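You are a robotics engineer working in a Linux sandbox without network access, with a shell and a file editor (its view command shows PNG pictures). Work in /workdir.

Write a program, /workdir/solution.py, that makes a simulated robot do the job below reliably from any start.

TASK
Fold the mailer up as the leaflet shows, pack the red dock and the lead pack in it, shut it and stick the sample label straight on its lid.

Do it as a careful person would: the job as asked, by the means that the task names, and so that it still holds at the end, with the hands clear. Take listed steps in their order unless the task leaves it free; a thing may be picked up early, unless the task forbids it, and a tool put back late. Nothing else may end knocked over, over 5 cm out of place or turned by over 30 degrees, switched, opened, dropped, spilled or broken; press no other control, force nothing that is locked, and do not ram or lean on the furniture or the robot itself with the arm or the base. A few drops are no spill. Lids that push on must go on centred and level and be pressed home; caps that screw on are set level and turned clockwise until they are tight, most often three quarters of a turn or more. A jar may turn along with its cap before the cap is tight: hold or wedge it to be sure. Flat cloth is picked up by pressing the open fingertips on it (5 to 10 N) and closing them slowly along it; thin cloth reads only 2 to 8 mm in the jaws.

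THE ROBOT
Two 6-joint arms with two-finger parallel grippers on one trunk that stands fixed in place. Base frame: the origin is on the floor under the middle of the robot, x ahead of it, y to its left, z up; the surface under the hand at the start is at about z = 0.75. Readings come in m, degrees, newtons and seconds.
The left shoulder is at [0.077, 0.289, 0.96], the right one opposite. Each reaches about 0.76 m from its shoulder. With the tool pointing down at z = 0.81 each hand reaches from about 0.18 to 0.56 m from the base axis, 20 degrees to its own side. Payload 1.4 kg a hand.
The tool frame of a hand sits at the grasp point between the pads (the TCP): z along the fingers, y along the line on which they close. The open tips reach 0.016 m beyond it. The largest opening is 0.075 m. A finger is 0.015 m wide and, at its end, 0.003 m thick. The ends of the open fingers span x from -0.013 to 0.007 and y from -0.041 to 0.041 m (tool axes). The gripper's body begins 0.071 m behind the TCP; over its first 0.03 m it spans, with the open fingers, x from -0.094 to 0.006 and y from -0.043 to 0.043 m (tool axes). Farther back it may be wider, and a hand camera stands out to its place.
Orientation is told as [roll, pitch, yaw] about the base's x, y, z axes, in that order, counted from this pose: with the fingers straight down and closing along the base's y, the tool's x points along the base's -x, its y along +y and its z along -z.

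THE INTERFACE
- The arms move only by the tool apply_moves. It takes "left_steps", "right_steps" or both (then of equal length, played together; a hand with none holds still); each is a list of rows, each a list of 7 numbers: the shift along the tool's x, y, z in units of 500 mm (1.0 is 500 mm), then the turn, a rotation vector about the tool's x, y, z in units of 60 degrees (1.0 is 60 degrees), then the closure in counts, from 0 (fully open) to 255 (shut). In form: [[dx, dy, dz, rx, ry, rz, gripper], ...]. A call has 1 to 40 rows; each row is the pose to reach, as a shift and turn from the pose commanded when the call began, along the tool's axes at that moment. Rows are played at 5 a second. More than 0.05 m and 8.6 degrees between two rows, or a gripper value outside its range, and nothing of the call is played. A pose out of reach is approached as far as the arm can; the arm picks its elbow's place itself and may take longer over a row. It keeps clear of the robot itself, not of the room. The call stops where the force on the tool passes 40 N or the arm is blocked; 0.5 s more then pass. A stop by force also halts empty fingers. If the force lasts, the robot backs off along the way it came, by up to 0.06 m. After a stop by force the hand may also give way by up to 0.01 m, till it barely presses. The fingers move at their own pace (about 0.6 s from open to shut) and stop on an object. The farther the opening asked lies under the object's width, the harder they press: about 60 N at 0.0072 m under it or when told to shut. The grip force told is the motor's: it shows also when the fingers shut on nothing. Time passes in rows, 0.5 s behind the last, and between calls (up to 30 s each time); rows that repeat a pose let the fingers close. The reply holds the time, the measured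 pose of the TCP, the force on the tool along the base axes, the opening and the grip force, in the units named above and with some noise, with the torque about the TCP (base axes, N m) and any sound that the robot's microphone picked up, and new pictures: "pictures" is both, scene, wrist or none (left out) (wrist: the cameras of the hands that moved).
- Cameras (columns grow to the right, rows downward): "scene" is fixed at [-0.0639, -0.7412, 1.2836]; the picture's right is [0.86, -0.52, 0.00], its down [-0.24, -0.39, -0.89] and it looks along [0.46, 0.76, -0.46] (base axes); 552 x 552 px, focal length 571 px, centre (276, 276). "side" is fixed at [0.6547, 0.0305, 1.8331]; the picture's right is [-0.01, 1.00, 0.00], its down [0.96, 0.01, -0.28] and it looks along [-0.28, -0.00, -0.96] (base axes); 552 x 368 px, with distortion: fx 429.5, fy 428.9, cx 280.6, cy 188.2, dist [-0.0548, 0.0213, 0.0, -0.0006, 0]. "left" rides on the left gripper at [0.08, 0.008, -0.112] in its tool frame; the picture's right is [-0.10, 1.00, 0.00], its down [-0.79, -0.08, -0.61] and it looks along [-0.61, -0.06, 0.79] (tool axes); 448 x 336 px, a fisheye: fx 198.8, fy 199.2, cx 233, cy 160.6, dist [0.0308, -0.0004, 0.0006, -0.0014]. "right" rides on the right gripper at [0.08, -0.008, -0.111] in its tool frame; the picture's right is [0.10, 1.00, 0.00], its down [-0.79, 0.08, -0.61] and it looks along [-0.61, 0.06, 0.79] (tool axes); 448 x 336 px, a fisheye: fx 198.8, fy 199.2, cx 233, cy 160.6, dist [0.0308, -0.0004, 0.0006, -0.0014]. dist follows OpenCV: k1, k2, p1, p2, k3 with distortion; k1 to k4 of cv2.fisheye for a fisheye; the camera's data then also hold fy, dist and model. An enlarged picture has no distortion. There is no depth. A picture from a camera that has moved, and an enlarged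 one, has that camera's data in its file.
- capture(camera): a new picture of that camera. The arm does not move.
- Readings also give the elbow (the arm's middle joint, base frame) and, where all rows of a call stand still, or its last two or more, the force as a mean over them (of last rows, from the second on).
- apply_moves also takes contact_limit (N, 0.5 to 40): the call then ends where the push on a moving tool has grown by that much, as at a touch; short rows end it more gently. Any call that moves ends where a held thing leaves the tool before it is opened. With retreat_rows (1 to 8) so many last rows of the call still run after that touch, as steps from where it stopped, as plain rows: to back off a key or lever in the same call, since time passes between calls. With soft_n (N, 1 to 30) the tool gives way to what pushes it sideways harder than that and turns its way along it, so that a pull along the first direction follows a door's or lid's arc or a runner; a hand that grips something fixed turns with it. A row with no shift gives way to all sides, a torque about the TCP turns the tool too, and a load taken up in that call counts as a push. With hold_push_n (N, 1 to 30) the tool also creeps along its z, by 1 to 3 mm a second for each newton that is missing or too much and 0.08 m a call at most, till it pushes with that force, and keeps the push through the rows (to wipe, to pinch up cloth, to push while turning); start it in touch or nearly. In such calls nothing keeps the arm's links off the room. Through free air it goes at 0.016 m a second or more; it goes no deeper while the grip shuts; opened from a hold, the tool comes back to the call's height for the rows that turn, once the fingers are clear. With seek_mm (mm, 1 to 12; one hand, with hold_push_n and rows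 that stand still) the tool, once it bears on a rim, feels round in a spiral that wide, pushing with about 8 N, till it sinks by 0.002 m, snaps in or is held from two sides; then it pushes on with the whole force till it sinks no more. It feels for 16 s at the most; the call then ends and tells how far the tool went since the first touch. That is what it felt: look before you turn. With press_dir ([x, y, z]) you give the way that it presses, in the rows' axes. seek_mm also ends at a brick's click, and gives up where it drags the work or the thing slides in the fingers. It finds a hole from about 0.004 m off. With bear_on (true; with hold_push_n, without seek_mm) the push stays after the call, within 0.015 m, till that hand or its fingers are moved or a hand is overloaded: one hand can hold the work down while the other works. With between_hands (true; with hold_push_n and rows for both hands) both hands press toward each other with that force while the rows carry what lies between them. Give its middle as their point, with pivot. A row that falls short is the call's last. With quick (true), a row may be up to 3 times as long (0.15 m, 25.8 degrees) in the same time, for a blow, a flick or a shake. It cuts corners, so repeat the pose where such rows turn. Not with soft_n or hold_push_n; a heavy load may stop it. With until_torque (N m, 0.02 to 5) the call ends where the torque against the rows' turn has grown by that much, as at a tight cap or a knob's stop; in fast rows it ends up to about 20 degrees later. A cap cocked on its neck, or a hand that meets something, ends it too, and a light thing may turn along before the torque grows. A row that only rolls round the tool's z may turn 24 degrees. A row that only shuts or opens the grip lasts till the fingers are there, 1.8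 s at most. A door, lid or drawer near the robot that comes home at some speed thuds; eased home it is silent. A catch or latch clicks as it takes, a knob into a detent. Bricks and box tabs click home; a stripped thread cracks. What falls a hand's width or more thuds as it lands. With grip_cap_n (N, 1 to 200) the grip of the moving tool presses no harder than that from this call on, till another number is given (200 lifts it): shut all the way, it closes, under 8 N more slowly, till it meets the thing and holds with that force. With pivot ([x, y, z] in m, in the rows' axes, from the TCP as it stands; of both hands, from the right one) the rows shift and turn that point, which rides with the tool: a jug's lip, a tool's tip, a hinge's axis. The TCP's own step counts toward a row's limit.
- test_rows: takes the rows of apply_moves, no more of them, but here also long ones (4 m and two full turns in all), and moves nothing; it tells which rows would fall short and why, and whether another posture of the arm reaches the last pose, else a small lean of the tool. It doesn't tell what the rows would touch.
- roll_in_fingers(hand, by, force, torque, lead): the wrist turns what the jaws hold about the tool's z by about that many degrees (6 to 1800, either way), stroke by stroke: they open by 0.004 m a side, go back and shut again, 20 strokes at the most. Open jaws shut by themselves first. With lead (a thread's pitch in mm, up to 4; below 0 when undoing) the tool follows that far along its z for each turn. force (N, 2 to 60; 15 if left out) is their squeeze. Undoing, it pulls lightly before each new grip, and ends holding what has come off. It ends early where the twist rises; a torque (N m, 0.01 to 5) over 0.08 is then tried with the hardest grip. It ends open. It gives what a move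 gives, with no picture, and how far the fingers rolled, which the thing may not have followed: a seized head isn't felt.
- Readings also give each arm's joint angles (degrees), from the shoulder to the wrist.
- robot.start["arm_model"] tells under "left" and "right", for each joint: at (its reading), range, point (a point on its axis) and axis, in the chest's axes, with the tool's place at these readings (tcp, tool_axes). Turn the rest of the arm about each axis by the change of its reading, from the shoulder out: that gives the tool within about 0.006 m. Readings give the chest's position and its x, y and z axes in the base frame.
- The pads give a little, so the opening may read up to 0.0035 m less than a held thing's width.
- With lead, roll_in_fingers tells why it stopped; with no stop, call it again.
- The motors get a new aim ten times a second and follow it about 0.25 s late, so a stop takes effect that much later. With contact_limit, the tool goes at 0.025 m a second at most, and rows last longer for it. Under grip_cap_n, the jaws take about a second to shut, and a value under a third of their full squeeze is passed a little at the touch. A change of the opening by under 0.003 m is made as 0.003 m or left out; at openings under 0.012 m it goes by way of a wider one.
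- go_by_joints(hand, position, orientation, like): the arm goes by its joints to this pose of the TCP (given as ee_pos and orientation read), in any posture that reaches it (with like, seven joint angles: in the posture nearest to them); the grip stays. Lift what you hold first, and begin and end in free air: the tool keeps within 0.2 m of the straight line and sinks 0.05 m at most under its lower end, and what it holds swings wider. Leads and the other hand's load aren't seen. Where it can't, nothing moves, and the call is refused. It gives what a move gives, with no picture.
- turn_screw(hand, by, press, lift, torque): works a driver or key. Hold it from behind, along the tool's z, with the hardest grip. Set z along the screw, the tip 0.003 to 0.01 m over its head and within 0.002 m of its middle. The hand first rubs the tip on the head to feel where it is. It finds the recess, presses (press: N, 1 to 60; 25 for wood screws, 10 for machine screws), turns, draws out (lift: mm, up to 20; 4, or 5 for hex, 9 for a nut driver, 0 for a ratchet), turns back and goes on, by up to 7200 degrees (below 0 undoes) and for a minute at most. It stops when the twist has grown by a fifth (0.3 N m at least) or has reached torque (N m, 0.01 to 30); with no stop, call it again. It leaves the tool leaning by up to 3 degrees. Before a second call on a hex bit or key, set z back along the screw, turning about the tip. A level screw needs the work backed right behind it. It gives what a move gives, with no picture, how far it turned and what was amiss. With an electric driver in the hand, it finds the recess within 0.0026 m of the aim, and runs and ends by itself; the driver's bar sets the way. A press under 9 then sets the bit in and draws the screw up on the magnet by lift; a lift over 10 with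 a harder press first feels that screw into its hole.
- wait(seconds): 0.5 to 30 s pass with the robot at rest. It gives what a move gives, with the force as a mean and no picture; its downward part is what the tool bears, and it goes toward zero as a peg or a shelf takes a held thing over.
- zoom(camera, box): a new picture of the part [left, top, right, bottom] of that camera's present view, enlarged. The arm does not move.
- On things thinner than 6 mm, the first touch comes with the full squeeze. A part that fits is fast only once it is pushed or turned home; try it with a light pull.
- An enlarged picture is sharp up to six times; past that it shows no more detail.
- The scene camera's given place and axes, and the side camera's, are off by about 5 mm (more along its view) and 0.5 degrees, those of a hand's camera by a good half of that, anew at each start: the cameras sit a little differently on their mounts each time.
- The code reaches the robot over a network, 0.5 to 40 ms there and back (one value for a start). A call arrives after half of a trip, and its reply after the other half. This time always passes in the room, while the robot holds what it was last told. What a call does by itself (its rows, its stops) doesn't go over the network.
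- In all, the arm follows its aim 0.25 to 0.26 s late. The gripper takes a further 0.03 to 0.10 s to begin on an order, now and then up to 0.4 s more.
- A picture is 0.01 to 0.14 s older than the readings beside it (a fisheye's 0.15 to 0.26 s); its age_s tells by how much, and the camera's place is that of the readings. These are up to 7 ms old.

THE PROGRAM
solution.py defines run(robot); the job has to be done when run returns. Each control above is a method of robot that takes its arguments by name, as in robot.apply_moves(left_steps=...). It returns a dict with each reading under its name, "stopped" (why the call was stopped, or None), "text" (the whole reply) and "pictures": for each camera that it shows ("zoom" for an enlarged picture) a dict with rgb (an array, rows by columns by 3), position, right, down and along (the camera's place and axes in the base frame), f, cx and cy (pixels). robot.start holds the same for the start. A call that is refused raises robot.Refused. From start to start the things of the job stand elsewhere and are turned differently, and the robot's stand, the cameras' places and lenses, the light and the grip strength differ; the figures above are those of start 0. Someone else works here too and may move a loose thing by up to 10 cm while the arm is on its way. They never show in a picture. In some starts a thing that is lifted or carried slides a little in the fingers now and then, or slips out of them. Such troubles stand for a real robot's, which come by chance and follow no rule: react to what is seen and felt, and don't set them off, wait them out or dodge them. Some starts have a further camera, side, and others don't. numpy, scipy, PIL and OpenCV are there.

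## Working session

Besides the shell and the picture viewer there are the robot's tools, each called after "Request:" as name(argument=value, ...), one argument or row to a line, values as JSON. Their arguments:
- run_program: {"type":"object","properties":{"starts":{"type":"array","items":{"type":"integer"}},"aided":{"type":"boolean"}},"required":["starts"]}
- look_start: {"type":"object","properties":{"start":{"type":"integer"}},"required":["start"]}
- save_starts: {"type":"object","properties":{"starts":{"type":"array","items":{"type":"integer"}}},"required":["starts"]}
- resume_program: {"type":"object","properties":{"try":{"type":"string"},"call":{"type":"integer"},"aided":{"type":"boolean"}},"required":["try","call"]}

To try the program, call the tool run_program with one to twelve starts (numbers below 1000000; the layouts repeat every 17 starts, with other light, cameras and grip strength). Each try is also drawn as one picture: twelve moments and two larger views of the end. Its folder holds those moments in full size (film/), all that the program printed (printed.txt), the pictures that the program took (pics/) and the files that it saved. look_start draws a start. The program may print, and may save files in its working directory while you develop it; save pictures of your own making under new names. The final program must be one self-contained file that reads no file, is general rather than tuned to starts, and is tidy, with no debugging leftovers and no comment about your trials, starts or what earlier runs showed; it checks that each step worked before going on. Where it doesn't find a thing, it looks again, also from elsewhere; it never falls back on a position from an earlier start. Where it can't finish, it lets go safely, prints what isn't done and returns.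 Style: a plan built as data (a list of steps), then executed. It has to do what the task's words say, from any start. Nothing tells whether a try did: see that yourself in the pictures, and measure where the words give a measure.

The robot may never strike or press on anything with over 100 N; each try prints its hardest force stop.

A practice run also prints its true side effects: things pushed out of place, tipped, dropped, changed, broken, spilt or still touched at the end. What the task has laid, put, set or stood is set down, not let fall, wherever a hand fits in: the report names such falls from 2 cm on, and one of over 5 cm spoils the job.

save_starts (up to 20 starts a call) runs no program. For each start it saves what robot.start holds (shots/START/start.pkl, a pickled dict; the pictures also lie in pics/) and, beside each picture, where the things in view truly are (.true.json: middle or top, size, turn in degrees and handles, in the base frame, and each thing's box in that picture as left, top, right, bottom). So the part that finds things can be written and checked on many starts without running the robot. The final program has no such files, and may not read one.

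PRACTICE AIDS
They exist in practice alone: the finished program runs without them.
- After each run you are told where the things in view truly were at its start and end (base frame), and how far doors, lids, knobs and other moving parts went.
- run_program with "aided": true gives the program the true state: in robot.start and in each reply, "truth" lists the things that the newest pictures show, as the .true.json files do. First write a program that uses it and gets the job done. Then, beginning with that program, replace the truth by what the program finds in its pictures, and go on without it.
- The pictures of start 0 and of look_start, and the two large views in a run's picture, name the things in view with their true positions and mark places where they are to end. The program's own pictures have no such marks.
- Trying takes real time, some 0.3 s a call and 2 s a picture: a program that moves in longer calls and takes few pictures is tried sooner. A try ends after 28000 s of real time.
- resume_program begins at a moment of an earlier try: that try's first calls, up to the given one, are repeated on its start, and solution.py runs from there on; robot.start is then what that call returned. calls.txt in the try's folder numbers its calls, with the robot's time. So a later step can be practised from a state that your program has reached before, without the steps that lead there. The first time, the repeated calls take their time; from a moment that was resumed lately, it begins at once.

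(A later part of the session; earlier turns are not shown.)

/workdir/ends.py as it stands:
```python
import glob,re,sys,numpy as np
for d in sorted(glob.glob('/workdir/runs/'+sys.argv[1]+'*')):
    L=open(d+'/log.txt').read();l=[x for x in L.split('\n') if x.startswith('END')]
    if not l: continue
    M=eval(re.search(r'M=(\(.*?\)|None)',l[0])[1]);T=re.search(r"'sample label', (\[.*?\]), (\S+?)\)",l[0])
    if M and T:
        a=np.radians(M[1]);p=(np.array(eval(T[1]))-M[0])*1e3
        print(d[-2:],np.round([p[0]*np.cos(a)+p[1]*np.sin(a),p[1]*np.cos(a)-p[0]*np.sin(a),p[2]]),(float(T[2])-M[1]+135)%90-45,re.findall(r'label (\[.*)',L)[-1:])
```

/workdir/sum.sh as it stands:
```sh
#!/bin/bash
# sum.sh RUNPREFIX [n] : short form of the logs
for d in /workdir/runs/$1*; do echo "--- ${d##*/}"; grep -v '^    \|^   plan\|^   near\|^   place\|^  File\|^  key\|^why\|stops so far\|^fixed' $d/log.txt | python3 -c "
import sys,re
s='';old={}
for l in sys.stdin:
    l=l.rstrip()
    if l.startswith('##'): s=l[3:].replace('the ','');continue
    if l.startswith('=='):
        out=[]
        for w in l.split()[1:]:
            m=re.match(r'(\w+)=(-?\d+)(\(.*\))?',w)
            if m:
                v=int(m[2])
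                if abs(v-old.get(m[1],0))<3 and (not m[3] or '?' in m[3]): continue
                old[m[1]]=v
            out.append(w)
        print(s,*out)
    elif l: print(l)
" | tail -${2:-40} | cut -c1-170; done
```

```bash
cd /workdir && cat src/p_plan.py src/h_stroke.py
```

```text
# ---------------------------------------------------------------- the plan
# A step is tried till what its check has seen shows it done. Within a stage, a step that has come undone is done again.
Step = namedtuple('Step', 'stage name act arguments done tries check', defaults=[look])


def bent(*names, by):
    return lambda room: max(room.folds[name] for name in names) > by


def ears_begun(room, end):
    return max(room.folds[end + ' ear ' + side] for side in SIDE) > 25


def front_stands(room):
    return room.folds['front'] > (68 if room.folds['back'] > 20 else 78) or ears_begun(room, 'front')


def back_stands(room):
    return room.folds['back'] > 66 or ears_begun(room, 'back')


def folded_in(end, side):
    """An ear that stands out over its flap holds it down, unless the walls can still give way."""
    def done(room):
        least = 83 if room.clicked and room.tried['fold in the %s %s ear' % (side, end)] < 5 else 76
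        return room.folds['%s ear %s' % (end, side)] > (least if room.folds['outer ' + side] < 20 else 60)
    return done


def kinked(side):
    return lambda room: room.folds['top ' + side] + room.folds['inner ' + side] > 14


def upright(end):
    return lambda room: room.folds[end] > 83 or room.tried['straighten the %s wall' % end] > room.tried['roll in the left wall'] or room.clicked


def locked(side):
    return lambda room: side in room.clicked


def placed(purpose):
    return lambda room: purpose.__name__ in room.placed or room.carried >= 3


def packed(name):
    return lambda room: name in room.packed


PLAN = [
    Step('setup', 'find the blank', calibrate, (), lambda room: room.M is not None, 3, survey),
    Step('walls', 'raise the front wall', raise_front, (), bent('front', by=35), 14),
    Step('walls', 'set the front wall upright', overfold_front, (), front_stands, 6),
    Step('walls', 'lift a wing', lift_wing, (), bent('wing left', 'wing right', 'back', by=26), 14),
    Step('walls', 'raise the back wall', raise_back, (), back_stands, 7),
    *[Step('walls', 'fold in the %s %s ear' % (side, end), fold_ear, (end, side), folded_in(end, side), 9) for end in ('back', 'front') for side in SIDE],
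    *[step for side in SIDE for step in (
        Step('walls', 'kink the %s flap' % side, kink_side, (side,), kinked(side), 10),
        *[Step('walls', 'straighten the %s wall' % end, right_wall, (end,), upright(end), 10) for end in ('front', 'back')],
        Step('walls', 'roll in the %s wall' % side, roll_side, (side,), locked(side), 7))],
    Step('flaps', 'bend the tuck', bend_tuck, (), bent('tuck', by=50), 4),
    *[step for side in SIDE for step in (
        Step('flaps', 'bend the %s wing' % side, bend_wing, (side,), bent('wing ' + side, by=30), 4),
        Step('flaps', 'crease the %s wing' % side, crease_wing, (side,), bent('wing ' + side, by=84), 4))],
    Step('placing', 'place the mailer for packing', place_mailer, (to_pack,), placed(to_pack), 3),
    *[Step('packing', 'pack the ' + name, pack, (name,), packed(name), 6, look_inside) for name in LOADS],
    Step('placing anew', 'place the mailer for the label', place_mailer, (to_finish,), placed(to_finish), 3),
    Step('lid', 'stand the lid up', stand_lid, (), bent('lid', by=-8), 3),
    Step('lid', 'shut the lid', shut_lid, (), bent('lid', by=84), 3, look_at_lid),
    Step('label', 'stick the label on', stick_label, (), lambda room: room.label is not None, 4, look_at_label),
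    Step('label', 'press the label down', press_label, (), lambda room: room.pressed and room.folds['lid'] > 86, 3, look_at_label),
]


def let_go(rig):
    """Draws both hands back from whatever they work on."""
    for arm in rig.arms.values():
        if arm.at_work:
            with contextlib.suppress(Trouble):
                draw_back(rig, arm)


def attempt(rig, step):
    """One try at a step, and its check. Moving the mailer to make room for it does not count as a try."""
    room, carried = rig.room, rig.room.carried
    if room.tried[step.name] >= step.tries:
        raise Trouble('no try to %s worked' % step.name)
    STEP[0] = step.name; log('##', step.name)  # DEV
    try:
        step.act(rig, *step.arguments)
    except Trouble as trouble:
        print('While trying to %s: %s.' % (step.name, trouble))
        log('TROUBLE', trouble)  # DEV
        let_go(rig)
    room.tried[step.name] += room.carried <= carried
    step.check(rig)
    if room.carried > carried and len(room.clicked) < 2:
        survey(rig)


def execute(rig, plan):
    """Works through the plan stage by stage, and tells what is left undone."""
    for stage in dict.fromkeys(step.stage for step in plan):
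        rig.room.carried = 0
        while step := next((step for step in plan if step.stage == stage and not step.done(rig.room)), None):
            try:
                attempt(rig, step)
            except Trouble as trouble:
                log('GIVEN UP', trouble)  # DEV
                return print('Stopped: %s. Not done: %s.' % (trouble, ', '.join(later.name for later in plan[plan.index(step):])))


def clear_hands(rig):
    """Puts down what a hand still holds, and takes both hands away."""
    let_go(rig)
    for arm in rig.arms.values():
        with contextlib.suppress(Trouble):
            if carrier(rig, 'label') is arm:
                return_label(rig, arm)
            elif arm.load:
                set_down(rig, putting_aside(arm, rig.room).choose(rig.room))
    for arm in rig.arms.values():
        with contextlib.suppress(Trouble):
            rig.travel(arm, home_pose(arm))
            rig.flush()


def run(robot):
    rig = Rig(robot)
    try:
        execute(rig, PLAN)
    finally:
        clear_hands(rig)
# ---------------------------------------------------------------- strokes
PAD, TIPS = mm(5.5, 0, 0), mm(5.5, 2.5, 0)       # half the size of a pad's end and of the shut fingertips


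def key(point, axes, opening=SHUT, push=NO_PUSH, folds=None, finger=0, half=TIPS, toward=-EZ, against=None, share=0.0,
        back=0.0, moved=np.eye(4), step=0.008, ways=(), feel=(), squeeze=None):
    """One moment of a stroke: the hand, turned like axes, has its fingertips at point.

    finger (1 or -1) means the inner end of one finger instead. Of a patch of that half size, the corner is meant that
    leads toward; against is a panel's slab that the fingers must stay behind. share blends the stroke's first and
    last free turn, back draws the hand back along its fingers, and moved then carries the whole pose along.
    step is how far a row goes on the way there; ways are the directions in which the work holds the hand back,
    and feel those in which a touch tells where the work truly is."""
    return dict(point=np.array(point, float), axes=axes, opening=opening, push=wrench(push), folds=folds or {},
                finger=finger, half=half, toward=toward, against=against, share=share, back=back, moved=moved, step=step, squeeze=squeeze,
                ways=np.reshape(ways, (-1, 3)), feel=np.reshape(feel, (-1, 3)))


def overlap(k, R, p):
    """How far the fingers reach through the panel that they push."""
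    balls = np.concatenate([(FINGER + [0, k['opening'] / 2, 0, 0]) * [1, s, 1, 1] for s in (1, -1) if s * k['finger'] >= 0])
    centres = apply(pose(R, p), balls[:, :3])
    beside = np.maximum((centres @ k['against'][:8, :3].T + k['against'][:8, 3]).max(-1) - 0.003, 0)
    return np.maximum(((centres - k['point']) @ k['toward'] + balls[:, 3] - 0.001 - 3 * beside).max(-1), 0)


class Stroke:
    """A hand's way, told in the frame of the work, with some freedom in how the hand is turned.

    It comes through free air, meets the work, works and leaves: four lists of keys.
    freedom holds rotation vectors (degrees) for its beginning and its end; slide holds shifts of the whole way.
    sure is how well the hand's own picture must show the mailer where it is expected.
    A kind of stroke that has been tried again and again gives way to other kinds."""

    def __init__(self, arm, frame, parts, freedom, touching, slide=(), reach=0.03, sure=0.2):
        self.arm, self.frame, self.keys, self.touching, self.reach = arm, frame, sum(parts, []), touching, reach
        self.meets, self.works, self.leaves, _ = np.cumsum([len(part) for part in parts])
        self.freedom = [np.radians(np.reshape(f, (-1, 3))) for f in freedom]
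        self.slide = np.reshape(slide, (-1, 3))
        self.size = sum(map(len, self.freedom)) + len(self.slide)
        self.x, self.price, self.kind, self.sure = np.zeros(self.size), np.full(self.size, 0.03), None, sure
        self.openings = np.array([k['opening'] for k in self.keys])

    @property
    def pushes(self):
        return np.array([k['push'] for k in self.keys]) @ np.kron(np.eye(2), self.frame[:3, :3].T)

    def poses(self, X=None):
        if X is None:
            return self.poses(self.x[None])[:, 0]
        first, change, slide = np.split(2 * np.tanh(X / 2), np.cumsum([len(f) for f in self.freedom]), 1)
        first, poses = rv(first @ self.freedom[0]), []
        for k in self.keys:
            R = (rv(k['share'] * change @ self.freedom[1]) @ first if k['share'] else first) @ k['axes']
            corner = k['finger'] * k['opening'] / 2 * EY + k['half'] * np.tanh(8 * k['toward'] @ R)
            p = k['point'] + slide @ self.slide - turned(R, corner)
            if k['against'] is not None:
                p = p - overlap(k, R, p)[:, None] * k['toward']
            poses.append(self.frame @ k['moved'] @ pose(R, p - k['back'] * R[..., 2]))
        return np.array(poses)

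    def play(self, rig, first, last=None):
        part = slice(first, last)
        if self.keys[part]:
            steps = np.array([k['step'] for k in self.keys[part]])
            rig.move(self.arm, self.poses()[part], self.openings[part], self.pushes[part], steps, 5.0)

    def come(self, rig):
        rig.travel(self.arm, self.poses()[0], self.openings[0])
        self.arm.at_work = True
        self.play(rig, 1, self.meets)

    def sight(self, rig):
        """Corrects the way by what the hand's own camera sees of the mailer."""
        rig.calm(self.arm)
        self.frame = inv(hand_error(rig, self.arm, self.sure)) @ self.frame
        self.play(rig, self.meets - 1, self.meets)
        rig.settle(self.arm, 0.0025, 2)

    def meet(self, rig):
        arm = self.arm
        for n in range(self.meets, self.works):
            self.play(rig, n, n + 1)
            feel = self.keys[n]['feel'] @ self.frame[:3, :3].T
            for _ in range(3 * len(feel)):
                rig.flush()
                short = np.clip(feel @ (arm.pose - arm.goal)[:3, 3], -0.005, 0.005)
                self.frame = shift(short @ feel) @ self.frame
                log('    feel', (short * 1e3).round(1))  # DEV
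                if short.min() > -0.001 or len(feel) > 1:
                    break
                self.play(rig, n, n + 1)

    def begin(self, rig):
        if self.tight > 0.9:
            why(self, rig.room)  # DEV
            raise NoRoom('there is no room for the %s hand' % self.arm.hand)
        self.come(rig)
        self.sight(rig)
        self.meet(rig)

    def work(self, rig):
        """Plays key by key, pushing on harder where the hand is held back. False if the hand lost its way."""
        arm, poses, extra = self.arm, self.poses(), np.zeros(3)
        for n in range(self.works, self.leaves):
            k = self.keys[n]
            ways = k['ways'] @ self.frame[:3, :3].T
            extra, rig.squeeze = ways @ extra @ ways, k['squeeze'] or rig.squeeze
            for _ in range(3 if n == self.leaves - 1 else 1):
                rig.move(arm, poses[n], k['opening'], self.pushes[n] + wrench(extra), k['step'], 5.0)
                rig.flush()
                miss = (arm.goal - arm.pose)[:3, 3]
                log('    ', n, '@%d' % rig.robot.n, (miss @ self.frame[:3, :3] * 1e3).round(), (ways @ extra).round(1), ang(rig, *k['folds']), [round(a) for a in k['folds'].values() if np.ndim(a) == 0], ang(rig, *WATCH), 'w', round(arm.width * 1e3), round(k['opening'] * 1e3))  # DEV
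                snap(rig)  # DEV
                if norm(miss) > 0.025:
                    return False
                leads = give(arm.hand, arm.aim, ways)
                extra = np.clip(ways @ extra + 0.8 * np.linalg.solve(leads * STIFFNESS @ leads.T, ways @ miss), -5, 5) @ ways
                if norm(ways @ miss) < 0.003:
                    break
        return True

    def leave(self, rig):
        if self.arm.at_work:
            self.play(rig, self.leaves)
        self.arm.at_work = False

    def bodies(self):
        return self.arm.bodies(self.poses(), self.openings, self.pushes)

    def tightness(self, X, room, others=None, weight=1.0, moves=None):
        """How tight the way is at each key: 0 with room to spare, 1 at a touch or a joint's stop."""
        arm, tight = self.arm, []
        for n, (k, T, push) in enumerate(zip(self.keys, self.poses(X), self.pushes)):
            q = ik(arm.hand, T if moves is None else moves @ T)
            balls, led = arm_balls(arm.hand, q, k['opening']), q - arm.offset + give(arm.hand, q, push)
            touching = self.touching if self.meets <= n < len(self.keys) - 1 else ()
            leading = arm_balls(arm.hand, led, k['opening'])
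            parts = [room.crowding(balls, k['folds'], touching, self.reach, moves), strain(q - arm.offset), strain(led), near_trunk(leading)]
            if k['against'] is None:
                parts.append(1 - T[:, :3, 2] @ (self.frame @ k['moved'])[:3, :3] @ k['toward'] / 0.15)
            if others is not None:
                parts += [weight * others.crowding(balls), weight * others.crowding(leading)]
            tight.append(np.max(parts, 0))
        return np.array(tight)

    def choose(self, room, others=None, weight=1.0, spread=1.0):
        """Picks the free turns that leave the most room; others is the other arm's sweep."""
        def cost(X):
            tight = self.tightness(X, room, others, weight) ** 2
            return tight.max(0) + 0.3 * tight.mean(0) + X ** 2 @ self.price
        self.cost, self.x = search(cost, self.size, self.x, count=40, rounds=5, spread=spread)
        self.cost += np.clip(0.25 * (room.tried[self.kind] - 1), 0, 0.5) + 0.01 * room.tried[self.kind]
        self.tight = self.tightness(self.x[None], room, others).max()
        return self


def best_of(strokes, room, others=None):
    return min((s.choose(room, others) for s in strokes), key=lambda s: s.cost)


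def plan_pair(room, strokes, holds):
    """The best stroke of one hand together with a hold of the other."""
    pairs, strokes = [], sorted((s.choose(room) for s in strokes), key=lambda s: s.cost)
    for attempt in range(4):
        for stroke in map(copy.copy, strokes):
            if pairs and stroke.cost > pairs[0][0] - 0.05:
                break
            hold = holds(stroke)
            if attempt % 2:
                stroke.choose(room, Sweep(hold.choose(room).bodies()), 0.2)
            for weight in (0.3, 1.0):
                hold.choose(room, Sweep(stroke.bodies()), weight, 0.8)
                stroke.choose(room, Sweep(hold.bodies()), weight, 0.7)
                if hold.tight < 0.3:
                    break
            hold.tight = hold.tightness(hold.x[None], room, Sweep(stroke.bodies())).max()
            pairs = sorted(pairs + [(stroke.cost + hold.cost, stroke, hold)], key=lambda pair: pair[0])
        _, stroke, hold = pairs[0]
        if not 0.5 + 0.1 * attempt < max(stroke.tight, hold.tight) < 2.5 - 0.5 * attempt:
            break
    log('   plan', stroke.arm.hand, attempt, round(stroke.tight, 2), stroke.x.round(1), round(hold.tight, 2), hold.x.round(1))  # DEV
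    return stroke, hold
```

```bash
cd /workdir && cat src/i_fold.py
```

```text
# ---------------------------------------------------------------- folding
HOLD_N, SCOOP_GAP = 20.0, 0.05
ANY_WAY = np.diag([25.0, 25.0, 55.0])


def panel_pose(room, panel, folds=None):
    return panel_poses(np.eye(4), {**room.folds, **(folds or {})})[panel]


def sprung(folds, kept=0.5):
    """The folds once the hand has let go."""
    return {name: np.sign(a) * np.clip(abs(a) - 22, 0, kept * abs(a)) for name, a in folds.items()}


def at_ease(arm, frame, point, lean=0.45):
    """Axes, in that frame, of a hand that points down and away from its shoulder."""
    outward = unit((apply(frame, point) - CHAIN[arm.hand][0][0]) * [1, 1, 0]) @ frame[:3, :3]
    return pointing(lean * outward - EZ, -outward)


def bearing(stroke, arm, point, axes, force, freedom, slide=()):
    """One hand's shut fingertips press down on a point during the other one's stroke."""
    states, tips = [k['folds'] for k in stroke.keys], dict(point=point, axes=axes)
    parts = ([key(back=0.07, **tips), key(back=0.008, step=0.014, **dict(tips, point=point + 0.1 * point[2] * EZ))],
             [key(push=-1.5 * EZ, step=0.002, **tips), key(push=-force * EZ, **tips)],
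             [key(push=-force * EZ, folds=folds, **tips) for folds in states[stroke.works:stroke.leaves][::-2][:3]],
             [key(push=-1.5 * EZ, folds=states[-1], **tips), key(back=0.07, step=0.015, folds=states[-1], **dict(tips, point=point + 0.3 * point[2] * EZ))])
    return Stroke(arm, stroke.frame, parts, (freedom, ()), ('bench', *(name for name in NAMES if point[2] > 0.03 and arm.hand in name)), slide)


def holding(rig, centre=(0, 0), play=(12, 20), force=HOLD_N):
    """The other hand presses the flat card on the bench during a stroke; centre's y counts toward that hand."""
    def hold(stroke):
        arm = rig.other(stroke.arm)
        point = mm(centre[0], arm.s * centre[1], 1.6)
        return bearing(stroke, arm, point, at_ease(arm, rig.room.M, point), force, ANY_WAY, [mm(play[0], 0, 0), mm(0, play[1], 0)])
    return hold


def perform(rig, strokes, holds, dwell=0, finish=None):
    """One hand holds the mailer down while the other plays the best of the strokes."""
    stroke, hold = plan_pair(rig.room, strokes, holds)
    arm, tight = stroke.arm, max(stroke.tight, hold.tight)
    if make_room(rig, strokes, tight):
        return
    if tight > 0.9:
        why(stroke, rig.room, Sweep(hold.bodies())), why(hold, rig.room, Sweep(stroke.bodies()))  # DEV
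        raise NoRoom('there is no room for both hands')
    rig.room.worked, rig.room.carried = stroke.keys[-1]['folds'], 0
    rig.room.tried[stroke.kind] += stroke.kind is not None
    rig.clear_way(arm, hold.bodies())
    hold.come(rig)
    hold.meet(rig)
    try:
        stroke.begin(rig)
        if not stroke.work(rig):
            raise Trouble('the %s hand lost its way' % arm.hand)
        if dwell:
            rig.wait(dwell)
        if finish:
            finish(stroke, hold)
        stroke.leave(rig)
        rig.flush()
    except Trouble:
        if hold.arm.at_work and gap(hold.arm.pose, hold.poses()[hold.works - 1])[0] < 0.03:
            hold.play(rig, hold.works - 1, hold.works)
            rig.flush()
        draw_back(rig, arm)
        raise
    rig.room.folds.update(rig.room.worked)
    hold.leave(rig)


def draw_back(rig, arm):
    rig.move(arm, arm.goal, None if arm.load else min(arm.width + 0.016, OPEN))
    rig.rise(arm, 0.065)
    arm.at_work = False
    rig.flush()


def play_alone(rig, stroke, dwell=0):
    log('   plan', stroke.arm.hand, round(stroke.tight, 2), stroke.x.round(1))  # DEV
    rig.clear_way(rig.other(stroke.arm), stroke.bodies())
    stroke.begin(rig)
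    worked = {name: a for name, a in stroke.keys[-1]['folds'].items() if name != 'floor'}
    rig.room.worked = {**rig.room.worked, **worked}
    stroke.work(rig)
    if dwell:
        rig.wait(dwell)
    stroke.leave(rig)
    rig.room.folds.update(worked)


def perform_alone(rig, strokes, dwell=0):
    stroke = best_of(strokes, rig.room)
    if not make_room(rig, strokes, stroke.tight):
        play_alone(rig, stroke, dwell)
        rig.room.carried = 0


def scooping(arm, room, panel, edge, inward, moments, slide=()):
    """One pad meets a panel's edge and carries it up, with the other finger over the card.

    A moment gives the folds, how far the edge has climbed the pad, and the push along the card and across it."""
    along, foot, strokes = np.cross(EZ, inward), edge * [1, 1, 0], []
    start = apply(panel_pose(room, panel), foot)
    gained = np.clip(start[2], 0, 0.01)
    start, down = start - gained * EZ, (-2.0 if start[2] < 0.012 else 0.0) * EZ
    for s in (1, -1):
        axes = pointing(np.tan(np.radians(3.3)) * inward - EZ, s * along)
        pad, before, work = dict(axes=axes, opening=SCOOP_GAP, finger=-np.sign(axes[:, 1] @ inward), half=PAD), start - 0.008 * inward, []
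        for folds, climb, push, lift in moments:
            T = panel_pose(room, panel, folds)
            point, share = apply(T, foot) - max(climb / 1000, gained) * EZ, np.clip(2 * T[:3, 2] @ inward - 0.8, 0, 1)
            work.append(key(point, push=T[:3, :3] @ (push * inward + lift * EZ), folds=folds, share=share, ways=T[:3, 2],
                            step=np.interp(point[2], [0.016, 0.04], [0.002, 0.008]), **pad))
        after = dict(pad, point=apply(panel_pose(room, panel, sprung(folds)), foot) - 0.012 * inward, share=share, folds=sprung(folds))
        parts = ([key(before, back=0.045, **pad), key(before + 0.008 * EZ, step=0.012, **pad)],
                 [key(before, push=down, step=0.002, feel=[EZ] * bool(down.any()), **pad)]
                 + [key(start, push=min(push, moments[0][2]) * inward + down, step=0.003, **pad) for push in (3.5, 3.5, 4.5, 5.5)]
                 + [key(start, push=moments[0][2] * inward + down, feel=[EX, EY], **pad)],
                 work, [key(back=-0.004, **after), key(back=0.03, step=0.014, **after)])
        strokes.append(Stroke(arm, room.M, parts, ([15 * inward], [20 * inward, 12 * along, 8 * EZ]), ('bench', panel), slide, 0.04))
        strokes[-1].price[0], strokes[-1].kind = 0.03 + 0.3 * (gained < 0.003), (panel, *edge, s * (panel != 'front'))
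    return strokes


def arc(creases, rest, peak, lift):
    """The moments of a scoop about creases that bend together. A flat panel is only kinked: friction alone carries its edge."""
    if rest < 2.8:
        return [(dict.fromkeys(creases, a), 0, max(3.0 + 0.085 * lift * a, 6), lift * a / 20) for a in (6, 13, 20, 27)]
    angles = [a for a in (14, 25, 40, 56, 72, 90) if rest + 4 < a < peak - 6] + [peak]
    return [(dict.fromkeys(creases, a), np.interp(a, [45, 90], [0, 10]), np.interp(a, [25, 60], [1.2 + lift, 0]),
             lift * min(1, (a - rest) / 26)) for a in angles]


def kinked_wings(rig):
    """The arms on whose side the wing has a kink, else both."""
    return [arm for arm in rig.arms.values() if rig.room.folds['wing ' + arm.hand] > 2.8] or list(rig.arms.values())


def scoop_wing(rig, arms, peak=70):
    room = rig.room
    strokes = [stroke for arm in arms for wing in ['wing ' + arm.hand] for stroke in
               scooping(arm, room, wing, mm(174, arm.s * 128.1, 0), -arm.s * EY, arc([wing], room.folds[wing], peak, 1.7), [mm(3, 0, 0)])]
    perform(rig, strokes, holding(rig, (155, 15)))


def raise_front(rig, peak=90):
    """Where the front edge is out of reach, a wing is lifted first, as a handle to move the blank by."""
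    room = rig.room
    moments = arc(['front'], room.folds['front'], peak, 2.8)
    strokes = [stroke for arm in rig.arms.values()
               for stroke in scooping(arm, room, 'front', mm(-LID_X, arm.s * 36, 0), EX, moments, [mm(0, 8, 0)])]
    try:
        perform(rig, strokes, holding(rig, (12, 0)))
    except NoRoom:
        scoop_wing(rig, kinked_wings(rig))


def lift_wing(rig):
    """Lifts the wing on the side that has more room for raising the back wall."""
    room, choices = rig.room, []
    if room.wing_arm and not room.carried:
        return scoop_wing(rig, [rig.arms[room.wing_arm]])
    for arm in kinked_wings(rig):
        later = copy.copy(room)
        later.folds = {**room.folds, 'wing ' + arm.hand: 36}
        strokes = back_strokes(arm, later)
        M, lowest, staying = best_place(later, strokes, best_of(strokes, later).tight)
        better = lowest + 2 + 3 * room.carried < staying and room.carried < 2
        choices.append((lowest + 2 if better else staying, better, M, arm))
    _, better, M, arm = min(choices, key=lambda choice: choice[0])
    if better:
        carry(rig, M)
    else:
        room.wing_arm = arm.hand
        scoop_wing(rig, [arm])


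def kink_side(rig, side):
    room, s, creases = rig.room, SIDE[side], ['top ' + side, 'inner ' + side]
    moments = [(dict(zip(creases, folds)), 0, push, lift) for folds, push, lift in [((6, 6), 5.6, 0.6), ((13, 13), 5.6, 1.1), ((15, 24), 6.2, 1.4), ((14, 40), 5.5, 1.2)]]
    strokes = [stroke for x in (-24, 24) for stroke in
               scooping(rig.arms[side], room, creases[1], mm(x, s * 211.6, 0), -s * EY, moments, [mm(3, 0, 0)])]
    perform(rig, strokes, holding(rig, (0, 15), (5, 20)))


def pinching(arm, room, panel, point, inward, moments, turn, ending=None, first=None, opening=0.024):
    """The pads take a panel by its faces, from its edge, and lead it through the moments (folds, push, way).

    They meet it as if it had the first folds, and lead it on through the folds of the ending before they let go."""
    if ending is None:
        rest = sprung(moments[-1][0], 0.58)
        ending = [{name: (a + rest[name]) / 2 for name, a in moments[-1][0].items()}, rest]
    strokes, after, fingers = [], {panel: room.folds[panel], **ending[-1]}, rot(EZ, turn) @ inward
    for s in (1, -1):
        def at(state, **more):
            return key(point, pointing(fingers, s * np.cross(EZ, fingers)), half=NO_PUSH, toward=inward, moved=panel_pose(room, panel, state), **more)
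        parts = ([at(first, opening=opening, back=back) for back in (0.06, 0.0)],
                 [at(first, folds=first, feel=feel) for feel in ((), (), (), np.eye(3))],
                 [at(folds, folds=folds, push=push * way, ways=way) for folds, push, way in moments],
                 [at(folds, folds=folds) for folds in ending] + [at(after, folds=after, opening=0.024, back=back, step=0.01) for back in (0.0, 0.0, 0.06)])
        strokes.append(Stroke(arm, room.M, parts, ([12 * EZ], ()), (panel,), (), 0.06))
    return strokes


def back_strokes(arm, room, peak=151, lid=-97):
    angles = [a for a in (8, 25, 50, 75, 98, 120, 138) if room.folds['back'] + 4 < a < peak - 6] + [peak]
    moments = [({'back': a, 'lid': min(room.folds['lid'], np.interp(a, [20, peak], [0, lid]))}, np.interp(a, [0, 45], [0, 4.5]), rot(-EY, a) @ EZ)
               for a in angles]
    return pinching(arm, room, 'wing ' + arm.hand, mm(170, arm.s * 102, 0.8), -arm.s * EY, moments, 25 * arm.s)


def raise_back(rig):
    """A lifted wing is the handle that leads the lid, and with it the back wall."""
    arm = max(rig.arms.values(), key=lambda arm: rig.room.folds['wing ' + arm.hand])
    perform(rig, back_strokes(arm, rig.room), holding(rig, (-28, 20), (4, 20)), dwell=16)


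def on_face(room, panel, spot, folds):
    """The part of a key that puts the fingers against a panel's outer face."""
    T = panel_pose(room, panel, folds)
    return dict(point=apply(T, spot), toward=T[:3, 2], against=PANEL_SLABS[list(PANELS).index(panel)] @ inv(T))


def pressing(arm, room, panel, spot, peak, force, axes, slide=(), reach=0.07, freedom=1.0, lead=15, beside=()):
    """The shut fingers, turned like axes(angle), push a standing panel at spot(angle) round its crease, to the peak angle and back."""
    rest = room.folds[panel]
    after = {panel: max(rest, 0.58 * peak)}

    def at(angle, **more):
        return key(axes=axes(angle), share=np.clip((angle - rest) / (peak - rest), 0, 1), **on_face(room, panel, spot(angle), {panel: angle}), **more)
    work = []
    for angle in np.linspace(rest, peak, int((peak - rest) / 22) + 2)[1:]:
        way = panel_pose(room, panel, {panel: angle})[:3, 2]
        work.append(at(angle, folds={panel: angle}, push=force * np.interp(angle - rest, [0, 20, 100], [0, 0.5, 1]) * way, ways=way))
    clear = after[panel] - 22
    parts = ([at(rest - lead, back=0.07), at(rest - lead, back=0.035, step=0.014), at(rest - lead, step=0.01)], [], work,
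             [at(a, folds={panel: max(a, after[panel])}, step=0.01) for a in np.linspace(peak, clear, 4)[1:]]
             + [at(clear, folds=after, back=0.06, step=0.014)])
    return Stroke(arm, room.M, parts, (freedom * ANY_WAY, 0.5 * ANY_WAY), (panel, *beside), slide, reach)


def overfold_front(rig, peak=147):
    room = rig.room
    strokes = [pressing(arm, room, 'front', lambda angle: mm(np.interp(angle, [28, 42], [-111, -101]), arm.s * 38, 0), peak, 3.6,
                        lambda _: at_ease(arm, room.M, mm(-60, 0, 0), 0.6), [mm(0, 8, 0)]) for arm in rig.arms.values()]
    perform(rig, strokes, holding(rig, (32, 0), (4, 28), 14), dwell=15)


def fold_ear(rig, end, side, peak=152):
    """The ear is pushed low down and with the very tips, which leaves its wall standing."""
    room, s, arm, ear = rig.room, SIDE[side], rig.arms[side], end + ' ear ' + side
    strokes = []

    def spot(angle):
        raised = 31 * np.sin(np.radians(angle)) * np.cos(np.radians(room.folds['back']))
        return mm(max(74 - raised, 65) if end == 'back' else -66, s * np.interp(angle, [-20, 20], [118, 112]), 0)
    for swing in (-1, 0, 1):
        def axes(angle):
            fingers, toward = unit([0.2, -s * np.interp(angle, [20, 110], [0.9 if end == 'back' else 0.4, 0.3]), -1]), panel_pose(room, ear, {ear: angle})[:3, 2]
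            fingers += max(0, np.interp(angle, [0, 60], [0.1, 0.42]) - fingers @ toward) * toward
            return pointing(fingers, rot(EZ, swing * np.interp(angle, [30, 140], [20, 70])) @ -EX)
        strokes.append(pressing(arm, room, ear, spot, peak, 0.45, axes, reach=0.025, freedom=0.5, lead=11))
    perform(rig, strokes, holding(rig, (0, 30), (5, 15), 14), dwell=8)


def righting(arm, room, end):
    """Pressing an ear down on the floor stands its wall upright."""
    ear, spot, strokes = end + ' ear ' + arm.hand, mm(112 if end == 'back' else -112, arm.s * 95, 0.8), []
    for camera in (EY, -EY):
        def at(angle, **more):
            axes = pointing(at_ease(arm, room.M, spot * [0.3, 0.8, 0], 0.25)[:, 2], camera)
            return key(apply(panel_pose(room, ear, {end: angle}), spot), axes, half=NO_PUSH, folds={end: angle}, **more)
        parts = ([at(room.folds[end], back=0.045), at(room.folds[end], back=0.01)], [], [at(92, push=-4.5 * EZ, step=0.003)],
                 [at(85), at(85, back=0.045)])
        strokes.append(Stroke(arm, room.M, parts, ([12 * EX, 8 * EY, 20 * EZ], ()), (ear,)))
    return strokes


def right_wall(rig, end):
    perform_alone(rig, [stroke for arm in rig.arms.values() for stroke in righting(arm, rig.room, end)], dwell=8)


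def tip_back(rig):
    """The fingers lie across the front wall's top edge and bring it down."""
    room, strokes = rig.room, []
    tilts = blend(room.folds['floor'], np.eye(4), [0, 0.3, 0.6, 0.9])
    for arm in rig.arms.values():
        for camera in (EX, -EX):
            def at(D, height, **more):
                edge = apply(panel_pose(room, 'front', {'floor': D}), mm(-LID_X, 45 * arm.s, 0))
                return key(edge + height * EZ, pointing([0.6, -0.55 * arm.s, -0.55], camera), back=-0.022, half=NO_PUSH, folds={'floor': D}, **more)
            parts = [at(tilts[0], 0.06), at(tilts[0], 0.035)], [], [at(D, 0.01) for D in tilts], [at(np.eye(4), 0.07)]
            strokes.append(Stroke(arm, room.M, parts, (np.diag([7, 7, 12]), ()), NAMES, reach=0.07))
    try:
        play_alone(rig, best_of(strokes, room))
    finally:
        del room.folds['floor']


def from_above(room, panel, spot, camera, lean, folds=None):
    """The part of a key that puts a standing panel between the pads, leaning in its plane."""
    T = panel_pose(room, panel, folds)
    along = unit(np.cross(EZ, T[:3, 2]))
    along *= np.sign(along @ camera)
    return dict(point=apply(T, spot), axes=pointing(along * (along @ lean) - unit(EZ - T[2, 2] * T[:3, 2]), along), half=NO_PUSH, folds=folds)


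def handles(rig):
    """The raised panels that a hand can move the mailer by."""
    return [(arm, panel, spot) for arm in rig.arms.values()
            for panel, spot, least in (('front', mm(-96, arm.s * 28, 0.8), 35), ('wing ' + arm.hand, mm(170, arm.s * 104, 0.8), 26))
            if not arm.load and rig.room.folds[panel] > least and rig.room.folds['lid' if panel == 'front' else 'back'] < 15]


def carry(rig, M):
    """Slides the mailer to another place, or as far toward it as a hand reaches."""
    room = rig.room
    room.carried += 1
    for share in (1, 0.6, 0.3):
        moves, strokes = blend(np.eye(4), inv(room.M) @ M, [share / 2, share]), []
        for arm, panel, spot in handles(rig):
            crease = PANELS[panel][2]
            for camera in (crease, -crease):
                pads = from_above(room, panel, spot, camera, at_ease(arm, room.M, spot, 0.3)[:, 2])
                there = dict(pads, moved=moves[-1], folds={'floor': moves[-1]})
                parts = ([key(opening=0.024, back=back, **pads) for back in (0.06, 0.0)], [key(**pads)] * 4,
                         [key(ways=[EX, EY], **dict(pads, moved=D, folds={'floor': D})) for D in moves],
                         [key(**there)] + [key(opening=0.024, back=back, step=0.01, **there) for back in (0.0, 0.0, 0.06)])
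                strokes.append(Stroke(arm, room.M, parts, ([15 * panel_pose(room, panel)[:3, 2]], ()), (panel,), reach=0.04))
        if (stroke := best_of(strokes, room)).tight < 0.85:
            break
    play_alone(rig, stroke)
    room.M = room.M @ moves[-1]


def best_place(room, strokes, tight, also=(), leeway=1.0):
    """Where the mailer lies free and one of the strokes has room, and also one of each further list, near where both hands work at ease.

    Gives that place, its cost, and the cost of staying so tight."""
    rim = placed_edges(all_poses(np.eye(4), room.folds), slice(None, None, 2))[0]
    fixtures, middle, scale = np.array([BODY['trunk'], *room.things.values()]), [0.375, 0, 0], leeway * np.array([0.04, 0.05, 8])
    here = (np.r_[room.M[:2, 3], yaw_of(room.M)] - middle) / scale

    def place(X):
        return flat_pose(*(middle + scale * X[..., :3]).T)

    def from_things(X):
        return slab_distances(fixtures, apply(place(X), rim[None])).min((0, 2))
    apart_here = from_things(here[None])[0]

    def cramped(stroke, X, choices):
        return 20 * stroke.tightness(choices, room, moves=place(X) @ inv(room.M)).max(0) ** 2

    def lying(X):
        on_way = [from_things(here + t * (X - here)) + max(0.022 - apart_here - 0.025 * t, 0) for t in (0.15, 0.3, 0.5, 0.75)]
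        apart = np.min([from_things(X), *on_way], 0)
        from_edge = room.free_bench(apply(place(X), rim[None, rim[:, 2] < 0.03])).min(1)
        lacking = np.maximum([(0.022 - apart) / 0.008, (0.01 - apart) / 0.002, (0.018 - from_edge) / 0.005], 0)
        further = sum(np.min([cramped(stroke, X, np.tile(stroke.x, (len(X), 1))) for stroke in group], 0) for group in also)
        return (lacking ** 2).sum(0) + (X ** 2).sum(1) + further
    first, found = search(lying, 3, here / 2, count=20, rounds=4, spread=1.5)[1], []
    for stroke in strokes:
        def cost(X):
            return lying(X[:, :3]) + cramped(stroke, X, X[:, 3:]) + 10 * X[:, 3:] ** 2 @ stroke.price
        found.append(search(cost, 3 + stroke.size, np.r_[first, np.zeros(stroke.size)], count=24, rounds=6))
    lowest, x = min(found, key=lambda result: result[0])
    log('   place', round(lowest, 1), round(lying(here[None])[0], 1), round(tight, 2), place(x)[:2, 3], round(yaw_of(place(x))))  # DEV
    return place(x), lowest, lying(here[None])[0] + 20 * tight ** 2


def make_room(rig, strokes, tight):
    """Moves the mailer to where the strokes are less tight. False if it lies well enough, or as well as it can."""
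    if tight < (0.9 if rig.room.placed else 0.6) or rig.room.carried >= 2 or not handles(rig):
        return False
    M, lowest, staying = best_place(rig.room, strokes, tight if tight > 0.9 else min(stroke.tight for stroke in strokes))
    if better := lowest < staying - 1.5 and max(np.divide(gap(M, rig.room.M), (0.012, 4))) > 1:
        carry(rig, M)
    return better


def side_folds(side, outer, rolled):
    top = max(12, rolled - 125)
    return {'outer ' + side: outer, 'top ' + side: top, 'inner ' + side: rolled - top}


# Lifting a side: the outer wall's angle, both upper creases', the hand's lean outward, the opening (mm), and the push inward and upward.
LIFTING = [(4, 60, 32, 0, 0.9, 1.6), (26, 56, 32, 0, 0.6, 1.2), (50, 54, 34, 30, 0.4, 0.8), (72, 54, 38, 64, 0.3, 0.2), (86, 60, 40, 64, 0.6, -0.8)]
# Rolling it in: both upper creases, the outer fingertip's height, the hand's lean outward and toward the robot, the opening, and the push.
ROLLING = [(73, 50, 32, 23, 58, 1.5, -1.6), (91, 49, 20, 24, 52, 1.8, -2), (112, 43, 10, 27, 46, 1.8, -2.2),
           (137, 30, 5, 31, 36, 1.6, -2.4), (157, 17, 0, 35, 26, 1.2, -2.4), (180, 16, 0, 36, 2, 1.2, -2)]
PALM = mm(5, 0, -76)


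def rolling(arm, room, side):
    """One finger gets under the kinked side flap and lifts it. The other one then keeps the outer wall up while the jaws roll the flap in.

    They squeeze the inner wall against the ears, where the slot is, and the palm presses the tab home."""
    s, inner = SIDE[side], 'inner ' + side
    outer, rolled, inward = room.folds['outer ' + side], room.folds['top ' + side] + room.folds[inner], -s * EY
    home = dict.fromkeys(side_folds(side, 90, 180), 90.0)

    def axes(outward, backward):
        return rot(-s * EX, outward) @ rot(-EY, backward) @ DOWN

    def lifting(a, b, outward, opening, push, lift):
        folds, r = side_folds(side, a, max(b, rolled + 22)), np.interp(rolled, [35, 60], [44, 32])
        return key(axes=axes(outward, 23), opening=opening / 1000, finger=-s, half=PAD, folds=folds, push=push * inward + lift * EZ,
                   ways=[inward, EZ], share=1 - a / 90, **on_face(room, inner, mm(0, s * (INNER_Y + r), 0), folds))

    def backing(a, b, height, outward, backward, opening, push, lift):
        folds, x = side_folds(side, a, b), np.interp(backward, [23, 38], [0, 18])
        return key(axes=axes(outward, backward), opening=opening / 1000, finger=s, half=PAD, folds=folds, push=push * inward + lift * EZ,
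                   ways=[inward, EZ][int(a > 86):], **on_face(room, 'outer ' + side, mm(x, s * (TOP_Y - 64 + height), 0), folds))

    def astride(y, z, opening, out=0.0, down=0.0, **more):
        push = np.r_[-out * inward - down * EZ, np.cross(axes(0, 38) @ PALM, -down * EZ)]
        return key(mm(18, s * y, z), axes(0, 38), opening, push, home, -s, NO_PUSH, **more)
    if outer > 30 and rolled > 60:
        behind = dict(backing(outer - 8, rolled, 48, 44, 23, 58, 0, 0), folds={})
        parts = [[dict(behind, back=0.06)], [dict(behind, back=0.01)],
                 [backing(a, rolled, 50, 44, 23, 58, push, 0) for a, push in ((56, 0.5), (72, 1.5), (90, 2.5)) if a > outer - 8]]
    else:
        edge = apply(panel_pose(room, inner), mm(0, s * 213, 0))
        low = dict(axes=axes(30, 23), point=edge - min(edge[2], max(0.019, edge[2] / 2)) * EZ, share=1)
        before, down = dict(low, point=low['point'] - 0.012 * inward), (-1.5 if edge[2] < 0.018 else 0.0) * EZ
        parts = [[key(back=0.06, **before), key(back=0.012, step=0.012, **before)],
                 [key(push=down, step=0.005, **before), key(push=down + inward, **dict(low, point=low['point'] + 0.018 * inward))],
                 [lifting(*row) for row in LIFTING if row[0] > outer]]
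    firm = np.interp(max(room.folds['front'], room.folds['back']), [78, 85], [0.3, 1])      # only upright walls stop the outer wall
    parts[2] += [backing(90, *row, firm * push, lift) for *row, push, lift in ROLLING]
    parts[2] += [astride(77, z, 0.002, out, down, step=0.002, squeeze=8) for z, out, down in [(15, 0, 0), (10, 0, 6), (9, 0, 16), (9, 0, 26)]]
    parts.append([astride(*row, step=0.012) for row in [(72, 14, 0.013), (66, 22, 0.026), (66, 90, 0.026)]])
    return Stroke(arm, room.M, parts, ((), [15 * EY, 3 * EX, 10 * EZ]), ('bench', 'front ear ' + side, 'back ear ' + side, *home), (), 0.11)


def gripping_front(rig, force=14):
    """The other hand takes the front wall from above and bears down on it during a stroke."""
    def hold(stroke):
        room, arm, holds, states = rig.room, rig.other(stroke.arm), [], [k['folds'] for k in stroke.keys]
        for camera in (EY, -EY):
            def at(folds=None, **more):
                return key(**from_above(room, 'front', mm(-94, arm.s * 36, 0.8), camera, -0.5 * arm.s * EY, folds), **more)
            parts = ([at(opening=0.024, back=back) for back in (0.04, 0.0)], [at()] * 4 + [at(push=-force * EZ)],
                     [at(folds, push=-force * EZ) for folds in states[stroke.works:stroke.leaves][::-4]],
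                     [at(states[-1])] + [at(states[-1], opening=0.024, back=back, step=0.01) for back in (0.0, 0.0, 0.04)])
            holds.append(Stroke(arm, room.M, parts, ([12 * panel_pose(room, 'front')[:3, 2]], ()), ('front',), [mm(0, 6, 0)], 0.04))
        return best_of(holds, room, Sweep(stroke.bodies()))
    return hold


def roll_side(rig, side):
    """The palm presses again and again till the tab clicks. While no side holds them, the other hand stands the back and the front wall up for it."""
    room, clicks = rig.room, rig.clicks
    if side in rolled_in(room.folds) and room.tried['roll in the %s wall' % side] > 1:
        return room.clicked.add(side)

    def press_again(stroke):
        stroke.play(rig, stroke.leaves - 4, stroke.leaves)
        rig.wait(2)
        log('    again any', ang(rig, *room.worked), ang(rig, *WATCH))  # DEV

    def press_home(stroke, hold):
        room.folds.update(room.worked)
        for end in 2 * sorted(('back', 'front'), key=room.folds.get):
            if rig.clicks == clicks and room.clicked:
                press_again(stroke)
            elif rig.clicks == clicks:
                hold.leave(rig)
                prop = best_of(righting(hold.arm, room, end), room, Sweep(stroke.arm.bodies()))
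                prop.begin(rig)
                stroke.play(rig, stroke.leaves - 3, stroke.leaves - 2)
                prop.work(rig)
                press_again(stroke)
                prop.leave(rig)
    try:
        perform(rig, [rolling(rig.arms[side], room, side)], gripping_front(rig) if room.clicked else holding(rig, (-5, 38), (12, 10), 16), 1, press_home)
    finally:
        rig.squeeze = FULL_SQUEEZE
        if rig.clicks > clicks:
            room.clicked.add(side)
            room.folds.update({'front ear ' + side: 90.0, 'back ear ' + side: 90.0, 'front': 89.0, 'back': 89.0})
        elif 'outer ' + side in room.worked:
            room.folds.update(zip(room.worked, (50, 30, 72)))
```

```bash
cd /workdir && ./sum.sh 100_start110 40; ./sum.sh 100_start113 40; ./sum.sh 100_start117 60; python3 ends.py 100
```

```text
--- 100_start110
   find pack 1.6
fold in right front ear @288 t520 q0.75/1 FER=89 M 354 -62 16
kink left flap @303 t545 q0.77/1 IL=18 M 354 -62 16
straighten front wall @314 t569 q0.78/1 front=88(92?) M 354 -61 16
straighten back wall @324 t594 q0.78/1 back=76(84?) M 354 -61 16
roll in left wall @334 t615 q0.77/1 front=84 M 387 -146 10
   find dock 0.8
   find label 2.3
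   find pack 1.6
   ! 384 left hand out of reach, approached as far as the arm can: row 2 (row 2: the arm would meet the other arm; short by 0.008 m and 1.0 degrees)
TROUBLE a move fell short: out of reach
TIPPED 0.61
roll in left wall @405 t742 q0.78/1 back=73 BEL=86 BER=73 FER=85 IL=87(74) OL=43 TL=32(41) M 360 -140 -5
fold in right back ear @419 t772 q0.75/1 back=66 BER=96 FEL=90(88) IL=83(74) OL=45(43) TL=32(41) M 360 -140 -5
straighten front wall @430 t797 q0.76/1 front=90 FER=88 IL=82(74) TL=33(41) M 359 -140 -5
straighten back wall @441 t822 q0.76/1 back=80(87?) FEL=91(88) IL=83(74) OL=46(43) TL=32(41) M 359 -141 -5
roll in left wall @455 t846 q0.77/1 FEL=91(88) IL=82(74) OL=46(43) TL=32(41) M 386 -61 0
   find dock 0.8
   find label 2.3
   find pack 1.6
TROUBLE the left hand lost its way
roll in left wall @485 t885 q0.76/1 FEL=91(88) FER=84 IL=67(74) OL=52 TL=32(24) M 386 -60 0
straighten back wall @496 t910 q0.77/1 IL=65(74) TL=33(24) M 387 -60 0
TROUBLE the left hand lost its way
roll in left wall @516 t937 q0.77/1 FEL=92(88) IL=67(74) TL=32(23) M 387 -61 0
straighten back wall @526 t961 q0.76/1 IL=63(74) TL=34(23) M 387 -61 0
TROUBLE the left hand lost its way
roll in left wall @542 t983 q0.77/1 FEL=91(88) IL=66(74) TL=31(23) M 388 -60 0
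straighten back wall @552 t1007 q0.77/1 IL=65(74) TL=33(23) M 388 -60 0
TROUBLE the left hand lost its way
roll in left wall @573 t1037 q0.78/1 FEL=91(88) IL=58(74) TL=33(17) M 384 -57 4
straighten back wall @585 t1063 q0.79/1 FEL=91(88) IL=57(74) TL=34(17) M 384 -57 4
TROUBLE the left hand lost its way
roll in left wall @601 t1084 q0.77/1 FEL=91(88) IL=63(74) TL=32(20) M 384 -57 4
straighten back wall @612 t1110 q0.78/1 IL=61(74) TL=33(20) M 383 -57 4
TROUBLE the left hand lost its way
roll in left wall @628 t1132 q0.78/1 IL=64(74) TL=32(20) M 383 -58 4
straighten back wall @639 t1157 q0.78/1 FEL=90(88) IL=62(74) TL=32(20) M 384 -58 4
GIVEN UP no try to roll in the left wall worked
END BER=94 front=89 FER=85 IL=74 TL=20 WR=36 M=([0.394, -0.05, 0.751], 5.0, 0) [('sample label', [0.439, 0.223, 0.825], -112.0), ('label feeder', [0.479, 0.207, 0.787], -
--- 100_start113
fold in left front ear @218 t404 q0.76/1 M 402 -59 0
   find dock 0.7
   find label 2.6
   find pack 2.1
fold in left front ear @238 t434 q0.78/1 M 403 -61 4
   find dock 0.7
   find label 2.5
   find pack 2.1
fold in left front ear @267 t478 q0.75/1 BER=92(89) front=80 FEL=91 M 404 -61 4
fold in right front ear @285 t512 q0.75/1 FER=89 M 405 -60 4
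kink left flap @300 t537 q0.77/1 IL=13 M 404 -61 4
straighten front wall @310 t562 q0.80/1 front=88(92?) IL=12(15) TL=3(-0) M 404 -61 4
straighten back wall @320 t587 q0.80/1 back=80(84?) IL=11(15) TL=4(-0) M 404 -60 4
TROUBLE there is no room for both hands
roll in left wall @325 t593 q0.79/1 IL=10(15) TL=5(-0) M 405 -60 4
straighten back wall @337 t619 q0.80/1 IL=9(15) TL=5(-0) M 405 -59 4
TROUBLE there is no room for both hands
roll in left wall @342 t624 q0.79/1 IL=9(15) TL=6(-0) M 405 -60 4
straighten back wall @352 t648 q0.80/1 IL=7(15) TL=8(-0) M 405 -60 4
TROUBLE there is no room for both hands
roll in left wall @357 t655 q0.81/1 IL=7(15) TL=8(-0) M 405 -60 4
straighten back wall @367 t679 q0.81/1 IL=6(15) TL=9(-0) M 405 -59 4
roll in left wall @379 t701 q0.80/1 IL=5(15) TL=9(-0) M 383 -62 7
   find dock 0.7
   find label 2.5
   find pack 2.1
TROUBLE there is no room for both hands
roll in left wall @394 t719 q0.79/1 IL=5(15) TL=10(-0) M 383 -61 7
straighten back wall @405 t744 q0.80/1 IL=4(15) TL=10(-0) M 383 -61 7
TROUBLE there is no room for both hands
roll in left wall @410 t750 q0.80/1 IL=3(15) TL=12(-0) M 383 -61 7
straighten back wall @420 t774 q0.79/1 IL=1(15) TL=13(-0) M 383 -60 7
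TROUBLE there is no room for both hands
roll in left wall @425 t781 q0.80/1 IL=1(15) TL=13(-0) M 383 -61 7
straighten back wall @435 t805 q0.78/1 IL=1(15) TL=13(-0) M 383 -61 7
TROUBLE there is no room for both hands
roll in left wall @440 t811 q0.80/1 IL=1(15) TL=13(-0) M 383 -61 7
straighten back wall @450 t835 q0.79/1 IL=1(15) TL=13(-0) M 383 -60 7
GIVEN UP no try to roll in the left wall worked
END BER=89 front=87 FER=89 IL=15 WR=40 M=([0.383, -0.054, 0.751], 8.0, 0) [('sample label', [0.424, 0.238, 0.825], -80.0), ('label feeder', [0.467, 0.246, 0.787], -80.0)]
--- 100_start117
   load 35.2 10.8
   load 35.2 10.9
pack pack @623 t1061 q0.79/1 WR=101(97) M 356 -25 4
   find pack 3.3
   inside pack [  9.7 -27.1] -1.0
   find dock 2.0
   find dock 0.1
   close [-1.7  2.2] 0.9
   load 38.6 21.6
   load 38.6 22.2
pack dock @646 t1093 q0.80/1 WR=101(97) M 355 -25 4
   find pack 3.4
   inside pack [  9.9 -27.2] -1.5
   find dock 0.3
   inside dock [ 8.6 21.5] -1.9
place mailer for label @654 t1113 q0.76/1 WR=101(97) M 355 -25 4
stand lid up @669 t1140 q0.75/1 IL=90(84) lid=9 TL=90(95) WR=97 M 356 -25 3
shut lid @702 t1184 q0.82/1 IL=90(84) lid=92 TL=90(95) tuck=90 WL=90(98) WR=90(97) M 373 -22 2
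   find dock 3.8
   find label 1.2
   close [-1.8  3.6] 0.2
   label fits [0.55 0.63 0.63 0.73 0.75 0.76 0.78]
   label fits [0.55 0.66 0.66 0.81 0.81 0.86 0.87 0.88 0.89]
   label [ 2.2 -0.6 -3.5  1.2 -0.7  0.3]
   ! 712 stopped in row 2 (left hand): the force on the tool passed its limit at 40 N (the readings are from after the stop); the commanded pose is now the measured one
TROUBLE a move fell short: stopped in row 2 (left hand): the force on the tool passed its limit at 40 N (the readings are from after the stop); the commanded pose is now 
stick label on @720 t1213 q0.84/1 WR=90(97) M 374 -22 2
   label fits [0.55]
   label fits [0.55]
stick label on @743 t1252 q0.82/1 IL=90(84) TL=90(95) WL=90(98) WR=90(97) M 373 -22 2
   label fits [0.55]
   label fits [0.06 0.55]
   find label 2.7
   find label 1.2
   close [-1.9  3.7] -0.5
   label fits [0.55 0.57 0.59 0.63 0.71 0.76 0.79 0.8  0.81]
   label fits [0.55 0.65 0.66 0.81 0.81 0.84 0.87 0.87 0.9 ]
   label [ 1.6 -0.5 -2.7  2.3 -1.   0.3]
stick label on @791 t1329 q0.80/1 IL=90(84) TL=90(95) WL=90(98) WR=90(97) M 373 -22 2
   label fits [0.55]
   label fits [0.05 0.55]
   find label 3.8
   find label 3.8
   find label 3.8
   find label 3.8
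   find label 3.8
   find label 3.8
   find label 3.8
   find label 3.8
   find label 3.8
   find label 3.8
   find label 3.8
   find label 3.8
   find label 3.8
TROUBLE the label is not to be seen
stick label on @845 t1378 q0.82/1 IL=90(84) TL=90(95) WL=90(98) WR=90(97) M 373 -22 2
   label fits [0.55]
   label fits [0.05 0.55]
GIVEN UP no try to stick the label on worked
END front=89 FEL=90 FER=90 IL=84 IR=88 lid=92 OL=90 OR=90 TL=95 TR=91 tuck=88 WL=98 WR=97 M=None [('sample label', [0.342, 0.354, 0.773], -101.0), ('label feeder', [0.426
05 [ -1. -13.  63.] 0.0 ['[ 2.2  9.9  3.4 -0.6 -1.6 -0.2]']
06 [ -7. -17.  63.] -1.0 ['[-4.6  3.5  2.3 -0.6 -2.2 -0.8]']
08 [ -6. -15.  63.] -1.0 ['[-1.2  4.7 -0.3 -0.4 -1.7 -0.5]']
09 [ -4. -22.  63.] 0.0 ['[ 3.  -4.3  0.3 -1.4 -1.7  0.1]']
10 [ 69. 268.  74.] -27.0 []
12 [-11. -17.  63.] -1.0 ['[-5.8  6.6  0.2 -0.8  0.5 -0.4]']
13 [ 81. 283.  74.] 2.0 []
14 [ -1. -20.  63.] 0.0 ['[ 4.5 -1.8 -4.2 -0.  -2.7 -0. ]']
21 [ -2. -19.  63.] 0.0 ['[ 1.  -0.  -1.8 -0.3 -2.3 -0.1]']
```

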